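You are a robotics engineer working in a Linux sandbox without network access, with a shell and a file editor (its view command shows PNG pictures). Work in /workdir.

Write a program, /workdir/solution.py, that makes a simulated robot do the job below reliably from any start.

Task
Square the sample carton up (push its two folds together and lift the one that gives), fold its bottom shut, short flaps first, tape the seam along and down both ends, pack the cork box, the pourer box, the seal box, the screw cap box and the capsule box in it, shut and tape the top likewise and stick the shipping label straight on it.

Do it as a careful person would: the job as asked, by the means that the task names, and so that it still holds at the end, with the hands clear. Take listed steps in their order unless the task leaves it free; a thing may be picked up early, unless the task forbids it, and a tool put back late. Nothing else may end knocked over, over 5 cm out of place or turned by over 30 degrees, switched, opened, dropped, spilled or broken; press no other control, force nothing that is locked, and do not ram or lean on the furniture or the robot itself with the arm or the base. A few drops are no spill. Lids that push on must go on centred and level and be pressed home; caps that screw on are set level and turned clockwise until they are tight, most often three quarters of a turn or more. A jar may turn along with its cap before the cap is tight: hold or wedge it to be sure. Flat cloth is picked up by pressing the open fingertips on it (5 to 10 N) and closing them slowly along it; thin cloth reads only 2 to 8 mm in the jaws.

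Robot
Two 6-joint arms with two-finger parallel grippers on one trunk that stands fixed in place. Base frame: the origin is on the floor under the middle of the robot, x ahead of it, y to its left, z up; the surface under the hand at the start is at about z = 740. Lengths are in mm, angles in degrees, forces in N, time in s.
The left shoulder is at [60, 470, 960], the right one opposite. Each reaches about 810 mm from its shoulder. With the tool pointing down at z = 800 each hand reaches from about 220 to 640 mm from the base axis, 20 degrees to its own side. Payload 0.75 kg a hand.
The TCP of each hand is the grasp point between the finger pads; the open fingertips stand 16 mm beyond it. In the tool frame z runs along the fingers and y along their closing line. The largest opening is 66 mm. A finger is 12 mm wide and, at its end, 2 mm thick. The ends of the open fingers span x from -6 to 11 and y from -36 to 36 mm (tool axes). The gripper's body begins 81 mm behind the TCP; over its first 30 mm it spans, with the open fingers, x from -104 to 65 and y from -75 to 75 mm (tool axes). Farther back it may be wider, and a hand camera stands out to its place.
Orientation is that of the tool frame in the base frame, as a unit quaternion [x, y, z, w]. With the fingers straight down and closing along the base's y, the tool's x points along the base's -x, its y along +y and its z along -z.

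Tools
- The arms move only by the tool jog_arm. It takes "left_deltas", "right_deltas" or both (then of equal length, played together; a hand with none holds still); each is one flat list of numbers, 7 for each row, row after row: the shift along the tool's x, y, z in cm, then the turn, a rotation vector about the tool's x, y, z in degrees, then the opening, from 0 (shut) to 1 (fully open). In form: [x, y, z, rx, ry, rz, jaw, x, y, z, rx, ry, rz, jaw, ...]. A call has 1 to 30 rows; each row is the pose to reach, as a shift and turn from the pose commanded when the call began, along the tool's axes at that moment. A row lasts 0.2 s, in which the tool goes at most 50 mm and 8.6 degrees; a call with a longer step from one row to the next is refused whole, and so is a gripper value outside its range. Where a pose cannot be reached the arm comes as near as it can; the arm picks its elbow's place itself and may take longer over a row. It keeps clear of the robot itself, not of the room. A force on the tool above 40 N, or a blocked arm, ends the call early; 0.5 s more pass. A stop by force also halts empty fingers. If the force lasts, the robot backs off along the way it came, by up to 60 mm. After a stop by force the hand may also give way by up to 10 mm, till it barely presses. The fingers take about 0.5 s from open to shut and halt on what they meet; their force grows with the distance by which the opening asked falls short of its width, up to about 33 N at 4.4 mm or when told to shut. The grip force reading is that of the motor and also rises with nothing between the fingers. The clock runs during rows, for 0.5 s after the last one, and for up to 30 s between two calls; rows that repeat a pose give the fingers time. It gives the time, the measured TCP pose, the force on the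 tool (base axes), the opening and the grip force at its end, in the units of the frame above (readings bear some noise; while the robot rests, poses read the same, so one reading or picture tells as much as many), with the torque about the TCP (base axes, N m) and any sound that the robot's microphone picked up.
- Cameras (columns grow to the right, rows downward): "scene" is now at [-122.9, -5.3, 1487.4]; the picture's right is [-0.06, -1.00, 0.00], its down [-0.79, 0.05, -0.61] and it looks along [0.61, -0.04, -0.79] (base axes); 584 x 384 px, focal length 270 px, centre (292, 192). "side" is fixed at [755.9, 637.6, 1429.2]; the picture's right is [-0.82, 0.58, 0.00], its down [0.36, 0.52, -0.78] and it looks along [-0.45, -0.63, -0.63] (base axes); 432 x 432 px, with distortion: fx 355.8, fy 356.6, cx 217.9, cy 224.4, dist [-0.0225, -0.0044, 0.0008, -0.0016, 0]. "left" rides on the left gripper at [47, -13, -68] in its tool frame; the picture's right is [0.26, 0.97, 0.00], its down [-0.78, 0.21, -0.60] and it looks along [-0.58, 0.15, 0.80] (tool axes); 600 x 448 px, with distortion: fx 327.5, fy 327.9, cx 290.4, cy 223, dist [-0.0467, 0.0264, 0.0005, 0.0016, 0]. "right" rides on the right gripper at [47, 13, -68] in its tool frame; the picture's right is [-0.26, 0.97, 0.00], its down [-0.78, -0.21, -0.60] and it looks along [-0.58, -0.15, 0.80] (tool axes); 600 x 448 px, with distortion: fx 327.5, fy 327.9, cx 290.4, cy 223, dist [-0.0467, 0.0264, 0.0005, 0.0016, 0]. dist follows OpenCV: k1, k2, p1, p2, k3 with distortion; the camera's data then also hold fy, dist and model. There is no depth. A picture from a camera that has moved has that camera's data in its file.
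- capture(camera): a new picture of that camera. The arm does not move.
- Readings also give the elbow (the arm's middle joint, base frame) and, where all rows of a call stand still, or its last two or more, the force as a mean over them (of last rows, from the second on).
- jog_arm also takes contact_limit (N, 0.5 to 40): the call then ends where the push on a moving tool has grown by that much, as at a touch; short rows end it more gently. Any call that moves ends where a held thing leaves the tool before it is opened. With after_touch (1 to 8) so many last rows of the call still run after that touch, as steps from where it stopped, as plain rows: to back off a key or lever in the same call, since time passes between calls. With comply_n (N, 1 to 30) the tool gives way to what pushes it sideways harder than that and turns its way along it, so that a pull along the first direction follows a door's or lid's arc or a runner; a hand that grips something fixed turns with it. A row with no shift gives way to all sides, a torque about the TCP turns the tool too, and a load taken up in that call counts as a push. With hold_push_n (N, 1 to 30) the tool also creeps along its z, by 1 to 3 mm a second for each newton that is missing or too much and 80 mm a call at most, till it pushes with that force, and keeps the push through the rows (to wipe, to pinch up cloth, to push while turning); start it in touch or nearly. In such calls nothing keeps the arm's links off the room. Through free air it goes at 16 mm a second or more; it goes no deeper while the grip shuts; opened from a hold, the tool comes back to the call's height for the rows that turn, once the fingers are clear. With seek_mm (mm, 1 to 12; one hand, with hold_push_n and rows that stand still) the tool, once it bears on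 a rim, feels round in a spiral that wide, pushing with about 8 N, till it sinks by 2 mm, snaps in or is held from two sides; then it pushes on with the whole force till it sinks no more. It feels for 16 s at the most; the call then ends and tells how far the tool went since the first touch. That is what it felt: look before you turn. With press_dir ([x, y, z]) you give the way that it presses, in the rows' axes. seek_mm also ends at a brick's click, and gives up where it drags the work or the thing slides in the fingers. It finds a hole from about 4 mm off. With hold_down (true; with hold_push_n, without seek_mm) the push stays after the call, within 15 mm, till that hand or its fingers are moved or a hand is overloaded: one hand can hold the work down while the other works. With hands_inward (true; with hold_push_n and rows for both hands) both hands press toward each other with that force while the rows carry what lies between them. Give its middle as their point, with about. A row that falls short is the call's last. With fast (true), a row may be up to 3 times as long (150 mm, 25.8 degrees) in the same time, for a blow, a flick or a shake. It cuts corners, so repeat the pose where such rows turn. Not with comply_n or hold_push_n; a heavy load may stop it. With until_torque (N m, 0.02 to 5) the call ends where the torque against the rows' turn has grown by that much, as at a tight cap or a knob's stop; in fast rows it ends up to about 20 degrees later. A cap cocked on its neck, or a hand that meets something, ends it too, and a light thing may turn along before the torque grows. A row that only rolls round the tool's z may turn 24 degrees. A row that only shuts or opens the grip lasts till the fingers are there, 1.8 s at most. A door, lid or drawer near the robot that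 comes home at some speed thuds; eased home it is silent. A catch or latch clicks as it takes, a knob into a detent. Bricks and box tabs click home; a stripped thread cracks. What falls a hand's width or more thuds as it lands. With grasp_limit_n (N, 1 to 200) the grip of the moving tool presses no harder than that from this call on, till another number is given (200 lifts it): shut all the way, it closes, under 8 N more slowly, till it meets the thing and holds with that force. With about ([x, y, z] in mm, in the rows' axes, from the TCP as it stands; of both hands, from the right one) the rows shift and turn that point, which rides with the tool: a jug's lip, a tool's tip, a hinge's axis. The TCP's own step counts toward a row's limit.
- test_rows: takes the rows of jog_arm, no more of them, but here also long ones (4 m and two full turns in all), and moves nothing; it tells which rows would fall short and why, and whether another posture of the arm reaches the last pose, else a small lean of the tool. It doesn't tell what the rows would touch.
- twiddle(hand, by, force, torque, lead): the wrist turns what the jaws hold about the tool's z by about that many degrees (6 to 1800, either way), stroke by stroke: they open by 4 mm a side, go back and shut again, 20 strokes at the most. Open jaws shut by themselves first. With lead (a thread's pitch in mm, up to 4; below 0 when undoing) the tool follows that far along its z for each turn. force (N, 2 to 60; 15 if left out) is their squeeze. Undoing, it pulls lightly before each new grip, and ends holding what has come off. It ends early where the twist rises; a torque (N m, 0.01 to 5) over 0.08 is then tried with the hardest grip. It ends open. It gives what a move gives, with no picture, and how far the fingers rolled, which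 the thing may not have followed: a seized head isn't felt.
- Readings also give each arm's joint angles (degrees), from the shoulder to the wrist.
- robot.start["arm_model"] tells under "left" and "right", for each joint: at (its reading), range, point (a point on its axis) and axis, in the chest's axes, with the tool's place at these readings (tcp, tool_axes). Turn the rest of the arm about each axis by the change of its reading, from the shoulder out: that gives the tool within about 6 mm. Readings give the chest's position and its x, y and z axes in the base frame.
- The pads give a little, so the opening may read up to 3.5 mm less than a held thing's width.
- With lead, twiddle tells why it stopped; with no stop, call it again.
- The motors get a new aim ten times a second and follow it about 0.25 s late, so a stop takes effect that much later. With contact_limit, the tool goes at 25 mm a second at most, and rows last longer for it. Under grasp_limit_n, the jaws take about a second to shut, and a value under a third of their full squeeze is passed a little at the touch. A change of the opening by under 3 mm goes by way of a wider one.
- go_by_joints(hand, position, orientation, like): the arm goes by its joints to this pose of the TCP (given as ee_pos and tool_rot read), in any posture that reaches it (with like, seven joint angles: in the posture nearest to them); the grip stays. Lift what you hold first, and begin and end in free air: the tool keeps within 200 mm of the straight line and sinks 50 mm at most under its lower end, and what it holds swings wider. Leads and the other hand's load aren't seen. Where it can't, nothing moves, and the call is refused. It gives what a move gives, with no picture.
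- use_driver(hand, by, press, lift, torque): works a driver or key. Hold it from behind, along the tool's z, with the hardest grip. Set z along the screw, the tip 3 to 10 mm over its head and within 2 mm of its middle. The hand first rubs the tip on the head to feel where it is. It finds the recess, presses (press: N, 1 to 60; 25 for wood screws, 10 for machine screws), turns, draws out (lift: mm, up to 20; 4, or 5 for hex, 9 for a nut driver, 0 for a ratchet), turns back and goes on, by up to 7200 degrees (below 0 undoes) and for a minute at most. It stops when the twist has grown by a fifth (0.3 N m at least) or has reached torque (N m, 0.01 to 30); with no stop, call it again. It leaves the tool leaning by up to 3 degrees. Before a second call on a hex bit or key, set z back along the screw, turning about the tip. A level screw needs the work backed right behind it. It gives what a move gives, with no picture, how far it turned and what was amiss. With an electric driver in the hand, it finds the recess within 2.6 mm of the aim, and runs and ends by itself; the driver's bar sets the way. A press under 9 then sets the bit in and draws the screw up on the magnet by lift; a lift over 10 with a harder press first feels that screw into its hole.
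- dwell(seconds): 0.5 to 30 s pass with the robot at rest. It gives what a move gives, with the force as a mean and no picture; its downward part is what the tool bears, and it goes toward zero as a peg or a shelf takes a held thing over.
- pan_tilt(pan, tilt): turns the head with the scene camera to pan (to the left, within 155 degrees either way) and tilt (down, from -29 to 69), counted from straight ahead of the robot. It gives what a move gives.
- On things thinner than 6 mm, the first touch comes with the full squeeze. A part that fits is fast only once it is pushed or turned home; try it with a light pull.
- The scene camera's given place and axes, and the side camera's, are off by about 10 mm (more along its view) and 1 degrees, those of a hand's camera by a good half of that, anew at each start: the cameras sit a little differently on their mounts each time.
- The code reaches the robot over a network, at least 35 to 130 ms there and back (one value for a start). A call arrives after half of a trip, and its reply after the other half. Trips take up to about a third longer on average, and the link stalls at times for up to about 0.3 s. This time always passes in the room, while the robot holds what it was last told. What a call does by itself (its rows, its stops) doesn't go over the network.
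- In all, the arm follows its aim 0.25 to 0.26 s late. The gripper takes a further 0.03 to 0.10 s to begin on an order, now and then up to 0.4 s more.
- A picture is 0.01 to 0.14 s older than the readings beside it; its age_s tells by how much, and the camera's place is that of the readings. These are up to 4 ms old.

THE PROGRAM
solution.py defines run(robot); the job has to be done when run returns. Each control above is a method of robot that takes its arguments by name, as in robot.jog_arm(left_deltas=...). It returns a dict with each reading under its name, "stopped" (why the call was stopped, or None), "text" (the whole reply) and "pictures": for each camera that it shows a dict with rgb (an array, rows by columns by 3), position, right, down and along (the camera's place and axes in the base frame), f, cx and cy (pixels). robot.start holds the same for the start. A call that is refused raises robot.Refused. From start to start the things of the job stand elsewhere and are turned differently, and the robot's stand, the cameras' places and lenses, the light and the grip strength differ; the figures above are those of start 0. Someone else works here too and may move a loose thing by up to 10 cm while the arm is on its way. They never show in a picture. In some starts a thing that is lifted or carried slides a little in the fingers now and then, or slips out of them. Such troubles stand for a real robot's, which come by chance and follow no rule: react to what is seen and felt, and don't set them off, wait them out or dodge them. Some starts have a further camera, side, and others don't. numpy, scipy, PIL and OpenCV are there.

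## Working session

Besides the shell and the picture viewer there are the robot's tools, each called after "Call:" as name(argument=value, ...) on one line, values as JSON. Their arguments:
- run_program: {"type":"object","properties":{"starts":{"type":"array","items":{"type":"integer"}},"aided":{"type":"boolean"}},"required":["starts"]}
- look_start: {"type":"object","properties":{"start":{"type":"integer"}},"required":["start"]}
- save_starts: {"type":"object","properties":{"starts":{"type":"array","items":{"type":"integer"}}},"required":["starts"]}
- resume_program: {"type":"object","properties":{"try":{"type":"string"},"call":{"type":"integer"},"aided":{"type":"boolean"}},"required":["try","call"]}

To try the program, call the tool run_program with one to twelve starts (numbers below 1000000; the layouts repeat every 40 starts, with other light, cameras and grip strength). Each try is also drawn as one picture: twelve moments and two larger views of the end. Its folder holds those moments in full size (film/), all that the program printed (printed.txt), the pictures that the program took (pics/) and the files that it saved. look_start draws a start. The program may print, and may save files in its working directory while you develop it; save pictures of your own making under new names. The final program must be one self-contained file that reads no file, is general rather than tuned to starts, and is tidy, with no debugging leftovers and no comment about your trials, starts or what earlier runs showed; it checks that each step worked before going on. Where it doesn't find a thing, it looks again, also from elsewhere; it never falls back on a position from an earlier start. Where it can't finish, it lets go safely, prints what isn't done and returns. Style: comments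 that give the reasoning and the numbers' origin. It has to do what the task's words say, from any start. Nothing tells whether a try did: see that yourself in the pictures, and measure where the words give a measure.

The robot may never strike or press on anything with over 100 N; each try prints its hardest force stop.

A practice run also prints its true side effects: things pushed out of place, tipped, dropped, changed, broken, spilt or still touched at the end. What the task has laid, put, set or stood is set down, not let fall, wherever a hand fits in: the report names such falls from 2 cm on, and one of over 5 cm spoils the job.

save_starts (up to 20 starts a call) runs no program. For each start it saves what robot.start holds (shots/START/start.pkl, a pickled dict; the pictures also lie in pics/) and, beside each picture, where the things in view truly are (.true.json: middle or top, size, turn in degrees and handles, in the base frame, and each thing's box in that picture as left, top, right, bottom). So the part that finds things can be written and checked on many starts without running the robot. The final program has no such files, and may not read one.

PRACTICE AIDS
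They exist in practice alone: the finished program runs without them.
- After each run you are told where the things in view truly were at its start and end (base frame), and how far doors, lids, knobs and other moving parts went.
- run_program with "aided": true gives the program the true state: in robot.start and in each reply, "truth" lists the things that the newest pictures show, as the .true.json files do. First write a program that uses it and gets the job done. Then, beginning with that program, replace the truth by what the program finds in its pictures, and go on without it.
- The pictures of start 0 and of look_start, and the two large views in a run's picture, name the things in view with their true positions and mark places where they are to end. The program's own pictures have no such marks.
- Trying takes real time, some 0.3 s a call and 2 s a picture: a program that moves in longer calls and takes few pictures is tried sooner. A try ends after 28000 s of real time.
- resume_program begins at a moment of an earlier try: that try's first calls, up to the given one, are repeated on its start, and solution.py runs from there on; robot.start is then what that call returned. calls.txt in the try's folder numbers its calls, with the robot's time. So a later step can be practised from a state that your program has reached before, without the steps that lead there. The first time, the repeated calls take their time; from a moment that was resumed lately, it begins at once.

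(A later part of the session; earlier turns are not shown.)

```bash
cd /workdir; wc -l src/*.py; cat solution.py; cat dev/dbg4.py; cat tmp/d1.py
```

```text
   152 src/arms.py
    97 src/body.py
   115 src/carry.py
   143 src/flaps.py
   142 src/handle.py
   173 src/job.py
   119 src/kin.py
    52 src/label.py
   236 src/look.py
   215 src/pack.py
   133 src/plan.py
    56 src/shapes.py
   210 src/sight.py
   202 src/square.py
  2045 total
import sys; sys.path.insert(0,'/workdir/dev')
from dbg4 import *
def run(robot): stages(robot,watching=('all',))
"""stage runner with checkpoints and truth logging"""
import sys; sys.path[:0]=['/workdir/src','/workdir/dev']
import os; os.environ['OMP_NUM_THREADS']=os.environ['OPENBLAS_NUM_THREADS']='1'
from dbg3 import *
from job import *
import traceback
cv2.setNumThreads(1)
STAGES=['survey','lay_out','square','close_bottom','seal','turn_over','fill','close_top','seal','label']
def truth_line(truth):
    try:
        C,F,th=true_carton(truth)
        return f"c{F[:3,3].round().astype(int).tolist()} yaw {C.yaw:.1f} tilt {np.degrees(np.arccos(min(1,abs(F[2,1])))):.1f} th {th:.1f} {np.round(C.flaps).astype(int).tolist()}"
    except Exception as e: return 'no truth'
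class L(Logged,Job):
    watching=()
    def watch(s,tag):
        line=' '.join(f"{h[0]}F{force_at(s,h).round().astype(int).tolist()}{(apply(s.tcp(h),s.point[h])-apply(s.want(h),s.point[h])).round().astype(int).tolist()}".replace(' ','') for h in HANDS)
        if s.stage_name in s.watching or 'all' in s.watching:
            s.view('scene'); line+=' '+truth_line(s.truth)+s.true_roller()
        log(s.calls,'  watch',tag,line)
    def nothing(s): pass
    def true_roller(s):
        g=[t for t in s.truth or [] if 'gun' in t['name']]
        if not g or not len(s.held['right']): return ''
        c,hd=np.array(g[0]['centre']),np.array(g[0]['handles'][0]); G=s.tcp('right')@inv(s.gun)
        R=Rot.align_vectors([unit(c-hd),G[:3,1]],[unit([92.,-18,0]),[0,1,0]],weights=[100,1])[0].as_matrix()
        return f" roller {apply(inv(s.carton.T),c-R@[-141.5,-52,0]).round().astype(int).tolist()} op {s.opening('right')}"
    def fit_carton(s,views,*a):
        f=Job.fit_carton(s,views,*a)
        if s.truth: log(s.calls,'   true',truth_line(s.truth))
        return f
def stages(robot,first=0,last=99,ck=None,cls=L,watching=(),todo=None):
    A=load(cls,robot,ck) if ck else cls(robot)
    A.watching=watching
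    for i,name in enumerate(STAGES):
        if not first<=i<=last: continue
        A.stage_name=name; log(A.calls,'=====',i,name,'t',A.last['t'],'cpu',round(time.process_time()))
        try: getattr(A,name)()
        except Exception as e:
            log(traceback.format_exc()); print('FAILED',name,repr(e)); break
        save(A,f's{i}')
    return A
import sys; sys.path[:0]=['/workdir/dev']
from mock import *
from multiprocessing import Pool
def steps(A): A.lay_out(); A.square(); A.close_bottom(); A.seal(); A.turn_over(); A.fill(); A.close_top(); A.seal(); A.label()
def one(n):
    A,err,t=dry(n,steps,len(sys.argv)==2)
    g=lambda w:[f'{np.round(b if np.ndim(b[0])==0 else b[0]).astype(int).tolist()}:{t:.0f}'.replace(' ','') for a,b,t in A.notes if a.startswith(w) and b is not None]
    return ' '.join(map(str,[n,f'{t:.0f}s',round(A.inside_table(np.array([400,-100]))),'T',*g('tape the'),'B',*g('fold the'),'P',*g('pack the'),'F',*g('square the'),'S',*g('set the'),'D',len([1 for a,b,t in A.notes if a.startswith('draw')]),err]))
if __name__=='__main__':
    for r in Pool(2).imap(one,list(map(int,sys.argv[1:])) or range(40)): print(r,flush=True)
```

```bash
cd /workdir; cat src/job.py src/label.py
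```

```text
from label import *

def near(x, y, yaw, xs, ys, yaws):
    """Places around this one, the nearest first."""
    steps = sorted(product(xs, ys, yaws), key=lambda d: np.hypot(d[0], d[1]) + 3 * abs(d[2]))
    return [np.add([x, y, yaw], d) for d in steps]

def low_points(poses, opening):
    P = np.vstack([apply(T, hand_points(opening)) for T in poses])
    return P[P[:, 2] < TABLE + 55]

def swept(C, carry, step, margin=0):
    shell = apply(inv(middle(C)), skin([(T, np.add(size, 2 * margin)) for T, size in C.blocks()], step))
    return np.vstack([apply(M, shell) for M in carry.frames])

class Job(Labeller):
    def fixtures(self):
        return Blocks([block for name in ("gun", "label", "leaflet") for block in self.things[name]])

    def rate_taping(self, x, floor):
        C, room = Carton(*x, BOTTOM_UP), self.room(["flat carton", "carton", "gun", *BOXES])
        value = min(self.fixtures().distance(skin(C.blocks(), 40)) - 15, self.inside_table(C.at(-LENGTH / 2, 0, 0)) + 15)
        gun, upright = np.vstack([hand_points(22), apply(inv(GUN_HUNG), skin(GUN, 40))]), Carton(*x, UPRIGHT)
        ways = [[gun_over(D, *stop[:3]) @ GUN_HUNG for stage in tape_way(45, -58) for stop in stage.stops] for D in (C, upright)]
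        checks = [lambda way=way: self.rate("right", way, gun, room, floor) + 6 for way in ways] + [lambda: self.rate("left", poses_of(pressing_way(C)), hand_points(66), room, floor)]
        return least(value, floor, checks + [lambda h=h: self.best_flap_style(upright, h, 1, room)[0] for h in HANDS])

    def rate_carries(self, carries, value, floor):
        room = self.room(["flat carton", "carton", *BOXES])
        checks = [lambda c=c: self.fixtures().distance(swept(*c, 40)) - 10 for c in carries]
        return least(value, floor, checks + [lambda c=c, h=h: best_of(*self.carry_options(h, *c, room))[0] for c in carries for h in HANDS])

    def to_taping(self, C):
        return shifting(C, self.taping)

    def rate_folding(self, x, floor):
        C, room = Carton(*x, BOTTOM_UP, SPRUNG), self.room(["flat carton", "carton", *BOXES])
        value = least(self.inside_table(C.at(0, -WIDTH / 2, 0)), floor, [lambda h=h: self.best_flap_style(C, h, -1, room)[0] for h in HANDS])
        return self.rate_carries([(C, self.to_taping(C))], value, floor)

    def packing_carries(self, x):
        taped, packing = self.folding.folded(90, 90, 90, 90), Carton(*x, UPRIGHT)
        return [(taped, overturning(taped, packing)), (packing, self.to_taping(packing))]

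    def rate_packing(self, x, floor):
        C = Carton(*x, UPRIGHT)
        return self.rate_carries(self.packing_carries(x), min(self.inside_table(C.at(0, -40, 0)), (612 - np.hypot(*(x[:2] - SHOULDER["left"][:2]))) / 3), floor)

    def lay_out(self):
        """Choose where the carton is taped, folded and packed, and gather the points near the table that it and the left hand will pass."""
        self.taping = Carton(*self.choose("tape the carton", near(370, -190, -47, range(-15, 76, 15), range(-20, 81, 20), range(-10, 11, 5)), self.rate_taping, 10), BOTTOM_UP)
        self.folding = Carton(*self.choose("fold the carton", near(360, -130, -90, range(-30, 61, 15), range(-30, 31, 15), (-5, 0, 5)), self.rate_folding, 10), BOTTOM_UP)
        x = self.choose("pack the carton", near(355, -40, -77, range(-30, 46, 15), range(-30, 46, 15), (-8, 0, 8)), self.rate_packing, 5)
        self.packing, room, points = Carton(*x, UPRIGHT), self.room(["flat carton", *BOXES]), []
        for C, carry in [(self.folding, self.to_taping(self.folding)), *self.packing_carries(x)]:
            P, style = swept(C, carry, 25, 15), best_of(*self.carry_options("left", C, carry, room))[1]
            points += [P[P[:, 2] < TABLE + 50], low_points(poses_of(carry_way("left", carry, *style)), 66)]
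        self.keep_out = self.later = np.vstack(points)
        self.gun_home, self.gape = self.where["gun"], 2.0

    def make_room(self):
        x, reserve = self.flat_place()
        for _ in range(4):
            now, room = self.where["flat carton"], self.room(["flat carton", *BOXES])
            if travel(now, x) < 4 or self.rate_flat(now, -99) > max(reserve - 5, 0):
                x = now
            F, footprints = on_table(x), [skin(bulk("flat carton", y), 25) for y in np.linspace(now, x, 5)]
            ways = [(fold_way(F, "left", self.best_fold(F, "left", room)[1]), 0), (poses_of(raise_way(F, self.folding, "left", self.best_raise(F, "left", room)[1])), 66)]
            self.keep_out = np.vstack([self.later, *footprints, *(low_points(*way) for way in ways)])
            self.clear()
            if x is now:
                return
            self.drag(x)

    def look_round(self):
        """See what has been moved meanwhile."""
        views = [self.view("scene")]
        for name in ("gun", "label", *BOXES):
            if name in self.where:
                self.spot(name, views, 0.6)
        if self.carton:
            self.follow_carton(views, *[SPRUNG] * (self.carton.flaps == SHUT))
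        else:
            (self.follow_lying if self.gape > 10 else self.follow_flat)(views)
        for name in set(BOXES) & set(self.where) - set(self.things):
            self.retrieve(name)

    def persist(self, step, tries=3):
        """Do a step; where it gets stuck, let go, see how things lie now and begin it again."""
        for left in reversed(range(tries)):
            try:
                return step()
            except Stuck as trouble:
                if not left:
                    raise
                self.note("trouble", trouble, None)
                self.let_go()
                self.park()
                self.look_round()

    def square(self):
        def once():
            while self.gape < 30:
                height = next(heights, None)
                if not height:
                    raise Stuck("the flat carton does not open")
                self.make_room()
                self.open_up(height)
            self.stand_up()

        heights = iter((10.5, 10.5, 11, 10, 11.5, 10.5, 9.5, 12))
        self.persist(once, 5)
        self.keep_out = self.later

    def move_carton(self, make):
        def once():
            self.clear()
            self.carry(make)

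        self.look_round()
        self.persist(once)

    def close_bottom(self):
        self.persist(self.shut_flaps, 2)
        self.move_carton(self.to_taping)

    def close_top(self):
        self.move_carton(self.to_taping)
        self.persist(self.shut_flaps, 2)

    def seal(self):
        def once():
            if self.carton.flaps == SHUT and not self.bare_stretches():
                return
            if travel([self.carton.x, self.carton.y, self.carton.yaw], [self.taping.x, self.taping.y, self.taping.yaw]) > 35:
                self.carry(self.to_taping)
            self.press_shut()
            self.spot_carton([self.peek("right", self.carton.at(60, 0, -30), (260, 400)), self.view("scene")])
            self.take_gun()
            try:
                self.tape()
            finally:
                self.put_gun_back()
            self.lift_left()
            self.follow_carton(self.glance(*HANDS), SPRUNG)
            bare = self.bare_stretches()
            if bare:
                raise Stuck("the tape does not take on the " + " and the ".join(bare))

        self.persist(once, 4)
        if "gun" not in self.things or travel(self.where["gun"], self.gun_home) > 45:
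            with suppress(Stuck):
                self.persist(lambda: (self.take_gun(), self.put_gun_back()), 2)

    def turn_over(self):
        self.move_carton(lambda C: shifting(C, self.folding))
        self.move_carton(lambda C: (overturning if C.rim == BOTTOM_UP else shifting)(C, self.packing))

    def fill(self):
        def once():
            if not all(self.slot_plan(name, self.carton)[2] for name in BOXES if name in self.where):
                self.carry(lambda C: shifting(C, self.packing))
            self.park("right")
            for name in BOXES:
                if name in self.where:
                    self.pack(name)

        self.persist(once, 6)

    def label(self):
        self.look_round()
        self.stick_label(self.persist(self.take_label))
        self.park()
from handle import *

LABEL_V = 43.0
PINCH = 13.0

def pinch(frame, x, z, pitch, skew, roll):
    """Jaws above and below the label's near edge. They tip about its short axis only, so it bends but doesn't twist."""
    return frame @ pose([x, 0, z], ry(np.radians(pitch))) @ tip_at([0, 0, 0], aimed(skew, 0, roll))

class Labeller(Taper):
    def label_ways(self, L, skew, roll, pitch):
        edge, spot = PINCH - LABEL[0] / 2, self.carton.T @ pose([0, LABEL_V, 0])
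        at = pinch(L, edge, 0, pitch, skew, roll)
        take = [shifted(at, -35 * L[:3, 0]), at] + [pinch(L, edge - z / 3, z, pitch, skew, roll) for z in (30, 110)]
        lay = [pinch(spot, u, z + abs(skew) / 10, p + abs(skew) / 8, skew, roll) for u, z, p in ((-30, 85, 16), (-30, 52, 16), (-36, 38, 19), (-41, 22, 25), (-43, 11, 29), (-75, 11, 29), (-95, 50, 29))]
        return take, lay

    def take_label(self):
        h, frame, style = "left", lambda: on_table(self.where["label"], 75), {}

        def plan():
            room, shapes = self.room(), (hand_points(23, 20), hand_points(10, 20))
            options = [(skew, roll, pitch) for skew in (0, -15, -30, 15, -45, -55) for pitch in (16, 22, 28) for roll in (90, -90)]
            style[h] = self.choose("take the label", options, lambda o, floor: min(self.rate(h, way, shape, room, floor) for way, shape in zip(self.label_ways(frame(), *o), shapes)), 7)
            return {h: self.label_ways(frame(), *style[h])[0]}

        take = self.approach(plan, {h: 0.35}, frame, lambda views: self.follow("label", h, views))[h]
        self.lead("the way to the label", left=take[:2], step=10)
        self.settle(h)
        self.grip(left=0.0)
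        self.lead("the label", left=take[2:], step=10)
        return self.label_ways(frame(), *style[h])[1]

    def stick_label(self, lay):
        C = self.carton
        self.go("left", lay[0])
        self.settle("left")
        self.lead("the label", left=lay[1:5], step=6)
        self.watch("laid")
        tip = lambda u, z, azimuth, pitch, roll: tip_at(C.at(u, LABEL_V, z), aimed(C.yaw + azimuth, pitch, roll))
        options = [(azimuth, pitch, roll) for azimuth in (160, 135, 110) for pitch in (55, 45) for roll in (0, 180)]
        style = self.choose("press the label", options, lambda o, floor: min(self.ease("right", [tip(-47, 0, *o)]), self.rate(
            "right", [tip(40, 25, *o)], hand_points(33), self.room(), floor, self.goal["left"])))
        press = lambda u: [Stop(tip(u, 12, *style), FREE), tip(u, 5, *style), Stop(push=-6 * UP)]
        self.go("right", tip(42, 35, *style), jaw=0.5)
        self.settle("right", tol=1.5)
        self.lead("the label", right=press(42), step=8)
        self.lead("the label", left=[Stop(jaw=0.15), *lay[5:]], step=8)
        self.go("left", REST["left"])
        for u in (26, 9, -9, -28, -47):
            self.lead("the label", right=[Stop(push=FREE), shifted(self.want("right"), 8 * UP)] + press(u), step=12)
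        self.lead("the label", right=[Stop(push=FREE), shifted(self.want("right"), 50 * UP)], step=15)
```

```bash
cd /workdir; export OMP_NUM_THREADS=1 OPENBLAS_NUM_THREADS=1; nohup python tmp/d1.py > tmp/dry40.txt 2>&1 &
sleep 1; cat src/arms.py src/plan.py src/body.py
```

```text
from kin import *
from collections import namedtuple
from itertools import product

HANDS = ("left", "right")
STIFF = np.array([90.0, 135.0, 120.0, 35.0, 55.0, 10.0])
RUB = np.radians([0.08, 0.23, 0.22, 0.12, 0.13, 0.12])

Row = namedtuple("Row", "goal way sent jaw push")
Stop = namedtuple("Stop", "pose push jaw", defaults=(None, None, None))
FREE, FINGERTIP = np.zeros(3), np.array([0, 0, 16.0])

class Stuck(Exception):
    pass

def sag(hand, q):
    T, P, A = fk(hand, q, True)
    lever = lambda v, j: np.cross(v, UP) @ A[j]
    up, fore, z = unit(P[2] - P[0]), unit(P[3] - P[2]), T[:3, 2]
    return np.radians([0, 0.81 * lever(up, 1) + 0.72 * lever(fore, 1) + 0.14 * lever(z, 1),
                       0.33 * lever(fore, 2) + 0.15 * lever(z, 2), 0.5 * lever(z, 3), 0.2 * lever(z, 4), 0])

class Arms:
    def __init__(self, robot):
        self.robot, self.last, self.calls = robot, robot.start, 0
        self.offset = {h: np.zeros(6) for h in HANDS}
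        self.goal = {h: self.joints(h) for h in HANDS}
        self.sent = {h: fk(h, self.goal[h]) for h in HANDS}
        self.way = {h: np.zeros(6) for h in HANDS}
        self.trim = {h: np.zeros(6) for h in HANDS}
        self.load = {h: None for h in HANDS}
        self.push = {h: np.zeros(3) for h in HANDS}
        self.point = {h: FINGERTIP for h in HANDS}
        self.jaw = {h: 1.0 for h in HANDS}

    def call(self, name, **kw):
        self.calls += 1
        try:
            reply = getattr(self.robot, name)(**kw)
        except self.robot.Refused as reason:
            raise Stuck(f"{name} is refused: {reason}")
        if "left_ee_pos" in reply:
            self.last = reply
        return reply

    def read_joints(self, h):
        q = q_of(h, self.last[h + "_joint angles"])
        err = np.r_[self.last[h + "_ee_pos"] + SHOULDER[h] - RATED_SHOULDER[h] - fk(h, q)[:3, 3], 0, 0, 0]
        J = jac(h, q) * np.array([1, 1, 1, 500, 500, 500])[:, None]
        return q + np.linalg.solve(J.T @ J + 2e4 * np.eye(6), J.T @ err)

    def recalibrate(self, h, offset, shift):
        self.goal[h] = self.goal[h] + offset - self.offset[h]
        self.sent[h] = shifted(self.sent[h], RATED_SHOULDER[h] + shift - SHOULDER[h])
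        self.offset[h], SHOULDER[h] = offset, RATED_SHOULDER[h] + shift

    def joints(self, h):
        return self.read_joints(h) + self.offset[h]

    def tcp(self, h):
        return fk(h, self.joints(h))

    def want(self, h):
        return fk(h, self.goal[h])

    def opening(self, h):
        return self.last[h + "_opening"]

    def command(self, h, q, way, push):
        R, J = fk(h, q)[:3, :3], jac(h, q)
        give = lambda force, point: J.T @ np.r_[force, np.cross(R @ point, force)] * 1e-3 / STIFF
        weight, at = self.load[h] or (0, np.zeros(3))
        borne = sag(h, q) + give(weight * UP, at)
        return fk(h, q - self.offset[h] + self.trim[h] + borne + give(push, self.point[h]) + way * (RUB + 0.42 * np.abs(borne)))

    def play(self, paths, jaws=None, hold=0, pushes=None, **opts):
        """paths: hand -> true joint angles, row by row; jaws and pushes: hand -> one value, or one for each row."""
        jaws, pushes = jaws or {}, pushes or {}
        hands = [h for h in HANDS if h in paths or h in jaws or h in pushes]
        rows = {h: [] for h in hands}
        last = {h: Row(self.goal[h], self.way[h], self.sent[h], self.jaw[h], self.push[h]) for h in hands}
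        lists = {h: (paths.get(h) or [self.goal[h]], np.atleast_1d(jaws.get(h, self.jaw[h])), np.atleast_2d(pushes.get(h, self.push[h]))) for h in hands}
        for i in range(max(len(values) for h in hands for values in lists[h]) + hold):
            new = {}
            for h in hands:
                q, jaw, push = (values[min(i, len(values) - 1)] for values in lists[h])
                way = np.clip(last[h].way + (q - last[h].goal) / np.radians(0.12), -1, 1)
                new[h] = Row(q, way, self.command(h, q, way, push), float(jaw), push)
            parts = max(int(np.ceil(max(d / 48, a / 8.3, 1e-6))) for d, a in (gap(last[h].sent, new[h].sent) for h in hands))
            for h, f in product(hands, np.arange(1, parts + 1) / parts):
                rows[h].append(new[h]._replace(goal=last[h].goal + f * (new[h].goal - last[h].goal), sent=blend(last[h].sent, new[h].sent, f)))
            last = new
        for a in range(0, len(rows[hands[0]]), 30):
            deltas = {}
            for h in hands:
                steps = [(inv(self.sent[h]) @ row.sent, row.jaw) for row in rows[h][a:a + 30]]
                deltas[h + "_deltas"] = [float(x) for D, jaw in steps for x in (*D[:3, 3] / 10, *Rot.from_matrix(D[:3, :3]).as_rotvec(degrees=True), jaw)]
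            reply = self.call("jog_arm", **deltas, **opts)
            for h in hands:
                self.goal[h], self.way[h], self.sent[h], self.jaw[h], self.push[h] = rows[h][a:a + 30][-1]
            self.report(reply)
            if reply["stopped"]:
                for h in hands:
                    self.way[h], self.push[h] = np.zeros(6), np.zeros(3)
                    self.resync(h)
                return reply["stopped"]

    def resync(self, h):
        self.goal[h], self.trim[h] = self.joints(h), np.zeros(6)
        self.sent[h] = self.command(h, self.goal[h], self.way[h], self.push[h])

    def report(self, reply):
        extra = [l for l in reply["text"].split("\n") if not l.startswith(("t:", "left_", "left joints", "right_", "right joints", "chest", "head", "stops so", "stopped in"))]
        if extra or reply["stopped"]:
            print("call", self.calls, reply["stopped"], extra)

    def move(self, step=25.0, deg=7.0, hold=0, **ways):
        """Lead the hands in step through their stops (poses or Stops). A row covers `step` mm, `deg` degrees, 3 N or a quarter of the jaws' travel at most."""
        ways = {h: [w if isinstance(w, Stop) else Stop(w) for w in (way if isinstance(way, list) else [way])] for h, way in ways.items()}
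        now = {h: Stop(self.want(h), self.push[h], self.jaw[h]) for h in ways}
        paths, pushes, jaws = ({h: [] for h in ways} for _ in range(3))
        for stops in zip(*ways.values()):
            to = {h: Stop(*(old if new is None else new for old, new in zip(now[h], stop))) for h, stop in zip(ways, stops)}
            rows = max(max(*np.divide(gap(now[h].pose, to[h].pose), (step, deg)), np.linalg.norm(to[h].push - now[h].push) / 3,
                           abs(to[h].jaw - now[h].jaw) * 4, 0.01) for h in ways)
            for h, f in product(ways, np.linspace(0, 1, int(np.ceil(rows - 1e-6)) + 1)[1:]):
                q = self.joints_for(h, blend(now[h].pose, to[h].pose, f))
                if np.abs(q - (paths[h] or [self.goal[h]])[-1]).max() > 0.9:
                    raise Stuck(f"the {h} wrist would have to flip")
                paths[h].append(q)
                pushes[h].append(now[h].push + f * (to[h].push - now[h].push))
                jaws[h].append(now[h].jaw + f * (to[h].jaw - now[h].jaw))
            now = to
        return self.play(paths, jaws, hold, pushes)

    def joints_for(self, h, T):
        q = ik(h, T)
        if q is None or margin(q - self.offset[h]) < -1:
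            raise Stuck(f"the {h} hand cannot reach {T[:3, 3].round()}")
        return q

    def grip(self, hold=3, opts={}, **jaws):
        return self.play({}, jaws, hold, **opts)

    def settle(self, *hands, tol=1.0):
        for _ in range(3 if tol > 0.7 else 6):
            off = [h for h in hands if gap(self.tcp(h), self.want(h))[0] > tol]
            if not off:
                return
            for h in off:
                self.trim[h] = self.trim[h] + 0.8 * (self.goal[h] - self.joints(h))
            self.play({h: [self.goal[h]] for h in off}, hold=1)
from arms import *
from body import *

REACH = 580.0
OTHER = {"left": "right", "right": "left"}
REST = {"left": np.radians([-10, -35, 105, 0, 75, 0]), "right": np.radians([10, -35, 105, 0, 75, 0])}

def best_of(options, rate, enough=12.0):
    """The first of the options (best liked first) with enough reserve, or else the one with the most; returns the reserve and the option."""
    top, best = -99, None
    for option in options:
        value = rate(option, top)
        if value > top:
            top, best = value, option
        if top >= enough:
            break
    return top, best

def least(value, floor, checks):
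    """The least of value and what the checks give; they are costly, so it stops once that is down to the floor."""
    for check in checks:
        if value > floor:
            value = min(value, check())
    return value

class Mover(Arms):
    def __init__(self, robot):
        super().__init__(robot)
        self.things = {}
        self.held = {h: np.zeros((0, 3)) for h in HANDS}

    def room(self, skip=(), **instead):
        things = {**self.things, **instead}
        return Blocks(FIXED + [b for name, blocks in things.items() if name not in skip for b in blocks])

    def shape(self, h, opening=None, spare=0):
        return np.vstack([hand_points(66 * self.jaw[h] if opening is None else opening, spare), self.held[h]])

    def ease(self, h, poses):
        """The least reserve, in degrees or half-millimetres, that the arm has in joint travel and reach along these poses."""
        worst, last = 99.0, None
        for T in poses:
            q, d = ik(h, T), np.linalg.norm(wrist(h, T))
            if q is None or (last is not None and np.abs(q - last).max() > 1.6):
                return -50 - abs(d - 400) / 10
            worst, last = min(worst, margin(q - self.offset[h]), (REACH - d) / 1.5, (d - 215) / 2), q
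        return worst

    def clearance(self, h, q, shape, room):
        return min(room.distance(apply(fk(h, q), shape)), room.distance(link_points(h, q)) - LINK_RADIUS)

    def apart(self, h, q, shape, q2=None):
        o = OTHER[h]
        q2 = self.goal[o] if q2 is None else q2
        mine, its = apply(fk(h, q), shape), apply(fk(o, q2), self.shape(o))
        a, b = link_points(h, q), link_points(o, q2)
        return min(cdist(mine, its).min() - 4, cdist(mine, b).min() - LINK_RADIUS, cdist(a, its).min() - LINK_RADIUS, cdist(a, b).min() - 2 * LINK_RADIUS)

    def rate(self, h, poses, shape, rooms, floor=-99, other=None):
        worst = self.ease(h, poses)
        for i, T in enumerate(poses):
            if worst < max(floor, -40):
                break
            q = ik(h, T)
            worst = min(worst, self.clearance(h, q, shape, rooms[i] if isinstance(rooms, list) else rooms) - 3)
            if other is not None:
                worst = min(worst, self.apart(h, q, shape, other) - 8)
        return worst

    def choose(self, what, options, rate, enough=12.0):
        top, option = best_of(options, rate, enough)
        self.note(what, option, top)
        if top < -2:
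            raise Stuck(f"there is no way to {what}")
        return option

    def note(self, what, best, top):
        print("  plan", what, best if np.size(np.array(best, object)) < 9 else "", round(top, 1))

    def route(self, h, goal, opening=None, skip=()):
        shape, room, start = self.shape(h, opening), self.room(skip), self.goal[h]
        free = lambda q: min(self.clearance(h, q, shape, room), self.apart(h, q, shape) - 5)
        ends = [(fk(h, q)[:3, 3], free(q) - 1.5) for q in (start, goal)]

        def leg(a, b):
            reach = np.abs(b - a) @ [600, 600, 450, 200, 250, 120]
            for q in np.linspace(a, b, int(reach / 22) + 3)[1:-1]:
                need = min([22] + [gap_ + 0.15 * np.linalg.norm(fk(h, q)[:3, 3] - p) for p, gap_ in ends])
                if free(q) < need or margin(q - self.offset[h]) < -1:
                    return False
            return True

        def ways_out(q):
            T = fk(h, q)
            for up, back in ((0, 0), (50, 0), (30, 50), (110, 20), (80, 90), (190, 60)):
                via = ik(h, shifted(backed(T, back), up * UP))
                if via is not None and np.abs(via - q).max() < 1.2 and (up == 0 or leg(q, via)):
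                    yield via
            for lift in (20, 40):
                via = q - np.radians([0, lift, 0, 0, 0, 0])
                if leg(q, via):
                    yield via

        if leg(start, goal):
            return [goal]
        outs, ins = list(ways_out(start)), list(ways_out(goal))
        for a, b in sorted(((a, b) for a in outs for b in ins), key=lambda ab: np.abs(np.diff([start, *ab, goal], axis=0)).max(1).sum()):
            if leg(a, b):
                return [a, b, goal]
        rng = np.random.default_rng(0)
        for k in range(60):
            a, b = outs[rng.integers(len(outs))], ins[rng.integers(len(ins))]
            via = np.r_[REST[h][:3], (a + b)[3:] / 2] + np.radians(rng.normal(0, 1, 6) * [35, 15, 20, 30, 20, 30]) * (k > 0)
            if free(via) > 22 and leg(a, via) and leg(via, b):
                return [a, via, b, goal]
        raise Stuck(f"the {h} arm finds no free way to {fk(h, goal)[:3, 3].round()}")

    def go(self, h, target, jaw=None, pace=1.0, skip=()):
        goal = target if np.ndim(target) == 1 else ik(h, target)
        if goal is None or margin(goal - self.offset[h]) < -1:
            raise Stuck(f"the {h} hand cannot reach {np.round(target[:3, 3])}")
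        if gap(self.tcp(h), self.want(h))[0] > 9:
            self.resync(h)
        self.trim[h] = np.zeros(6)
        path = [self.goal[h]]
        for q in self.route(h, goal, 66 * max(self.jaw[h], jaw or 0), skip):
            n = np.ceil(max(np.degrees(np.abs(q - path[-1])).max() / 7.5, gap(fk(h, q), fk(h, path[-1]))[0] / 42) / pace)
            path += list(np.linspace(path[-1], q, int(n) + 1)[1:])
        if len(path) > 1:
            path[-1:] = [0.75 * path[-1] + 0.25 * path[-2], path[-1]]
        stopped = self.play({h: path[1:] or path}, {} if jaw is None else {h: jaw})
        if stopped:
            raise Stuck(f"the {h} arm met something on its way: {stopped}")
from kin import *
from scipy.spatial.distance import cdist

TABLE = 740.0

def lattice(*ranges, step=15.0):
    axes = [np.linspace(a, b, max(2, int(np.ceil(abs(b - a) / step)) + 1)) for a, b in ranges]
    P = np.stack(np.meshgrid(*axes, indexing="ij"), -1).reshape(-1, 3)
    return P[np.any((P == P.min(0)) | (P == P.max(0)), 1)]

def finger_points():
    P = []
    for z in (16, 8, -2, -12, -23, -34, -45, -57):
        f = min((16 - z) / 61, 1)
        for x in np.linspace(-4 - 21 * f, 9 + 16 * f, 2 if f < 0.2 else 3):
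            P += [[x, 0, z], [x, 2 + 25 * f, z]]
    return np.array(P)

FINGER = finger_points()
PALM = np.vstack([lattice((-22, 22), (-76, 76), (-92, -68), step=24), lattice((45, 65), (-22, 22), (-92, -64), step=22),
                  lattice((-112, -65), (-25, 25), (-135, -92), step=25), lattice((-65, 45), (-15, 15), (-125, -95), step=30),
                  lattice((-32, 32), (-36, 36), (-230, -92), step=36)])
LINK_RADIUS = 32.0

def hand_points(opening, spare=0):
    """The gripper's skin in the tool frame, without the last `spare` mm of the fingers."""
    F = FINGER[FINGER[:, 2] <= 16 - spare] + [0, opening / 2, 0]
    return np.vstack([F, F * [1, -1, 1], PALM])

def link_points(hand, q):
    P = fk(hand, q, True)[1]
    return np.vstack([np.linspace(P[2], P[3], 9), np.linspace(P[0], P[2], 5)[1:-1]])

def skin(blocks, step=20.0):
    return np.vstack([apply(T, lattice(*[(-s / 2, s / 2) for s in size], step=step)) for T, size in blocks])

class Blocks:
    """Upright or turned cuboids, each a (pose of its middle, size)."""
    def __init__(self, blocks):
        self.axes = np.hstack([T[:3, :3] for T, _ in blocks])
        self.origin = np.hstack([T[:3, 3] @ T[:3, :3] for T, _ in blocks])
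        self.half = np.hstack([size for _, size in blocks]) / 2

    def distances(self, P):
        d = (np.abs(P @ self.axes - self.origin) - self.half).reshape(len(P), -1, 3)
        out = np.maximum(d, 0)
        return np.sqrt(np.einsum("ijk,ijk->ij", out, out)) + np.minimum(d.max(2), 0)

    def distance(self, P):
        return self.distances(P).min()

FIXED = [(pose([600, 0, TABLE - 50]), [1000, 2400, 100]), (pose([-100, 0, 783]), [500, 1300, 100]),
         (pose([-190, 0, 1200]), [120, 120, 800]), (pose([30, 470, 875]), [190, 130, 90]), (pose([30, -470, 875]), [190, 130, 90])]

LENGTH, WIDTH, FLAP, CARD = 244.0, 173.0, 86.0, 3.2
LONG_WALL, SHORT_WALL = 101.0, 94.0
BOTTOM_UP, UPRIGHT = FLAP + LONG_WALL, CARD / 2 + LONG_WALL

class Carton:
    """The opened carton standing on the table. u runs along the seam, away from the left arm; v across it; z up from the long flaps' creases.
    skew: how far its corners are from square."""
    def __init__(self, x, y, yaw, rim, flaps=(0, 0, 0, 0), skew=0):
        self.x, self.y, self.yaw, self.rim, self.flaps, self.skew = x, y, yaw, rim, tuple(flaps), skew
        self.T = pose([x, y, TABLE + rim], yawed(yaw))
        self.u, self.v = self.T[:3, 0], self.T[:3, 1]

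    def at(self, u, v, z):
        return apply(self.T, [u, v, z])

    def folded(self, *flaps):
        return Carton(self.x, self.y, self.yaw, self.rim, flaps)

    def placed(self, x, y, yaw, skew=0):
        return Carton(x, y, yaw, self.rim, self.flaps, skew)

    def hinge(self, k):
        """Frame on the crease of flap k (0, 1: short at -u, +u; 2, 3: long at -v, +v): x along it, y inward, z up."""
        across = yawed(-self.skew)[:, 1] * WIDTH / 2
        p, a = (((-LENGTH / 2, 0, -3.5), -90 - self.skew), ((LENGTH / 2, 0, -3.5), 90 - self.skew), (-across, 0), (across, 180))[k]
        return self.T @ pose(p, yawed(a))

    def on_flap(self, k, angle, r, along=0, off=0):
        """The point on the outer face of flap k, r from its crease, when the flap is folded in by that angle; `along` is its v or u."""
        return apply(self.hinge(k) @ pose([0, 0, 0], rx(np.radians(-angle))), [along * (-1, 1, 1, -1)[k], -CARD / 2 - off, r])

    def blocks(self):
        out = []
        for k, angle in enumerate(self.flaps):
            H, width, depth = self.hinge(k), (WIDTH, LENGTH)[k > 1], self.rim - 3.5 * (k < 2)
            out.append((H @ pose([0, 0, -depth / 2]), [width, CARD, depth]))
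            out.append((H @ pose([0, 0, 0], rx(np.radians(-angle))) @ pose([0, 0, FLAP / 2]), [width - 4, CARD, FLAP]))
        return out

# Gun frame: origin in the roller's middle, x along the handle toward the roller, y to the side where the tape runs, z along the roller.
ROLLER = 12.0
GUN = ([(pose([-229, -34, 0]), [132, 22, 28]), (pose([-26, -10, 0]), [60, 36, 56])]
       + [(pose([-103, -61, 0], yawed(a)), [99, 41, 58]) for a in (0, 45, 90, 135)])
```

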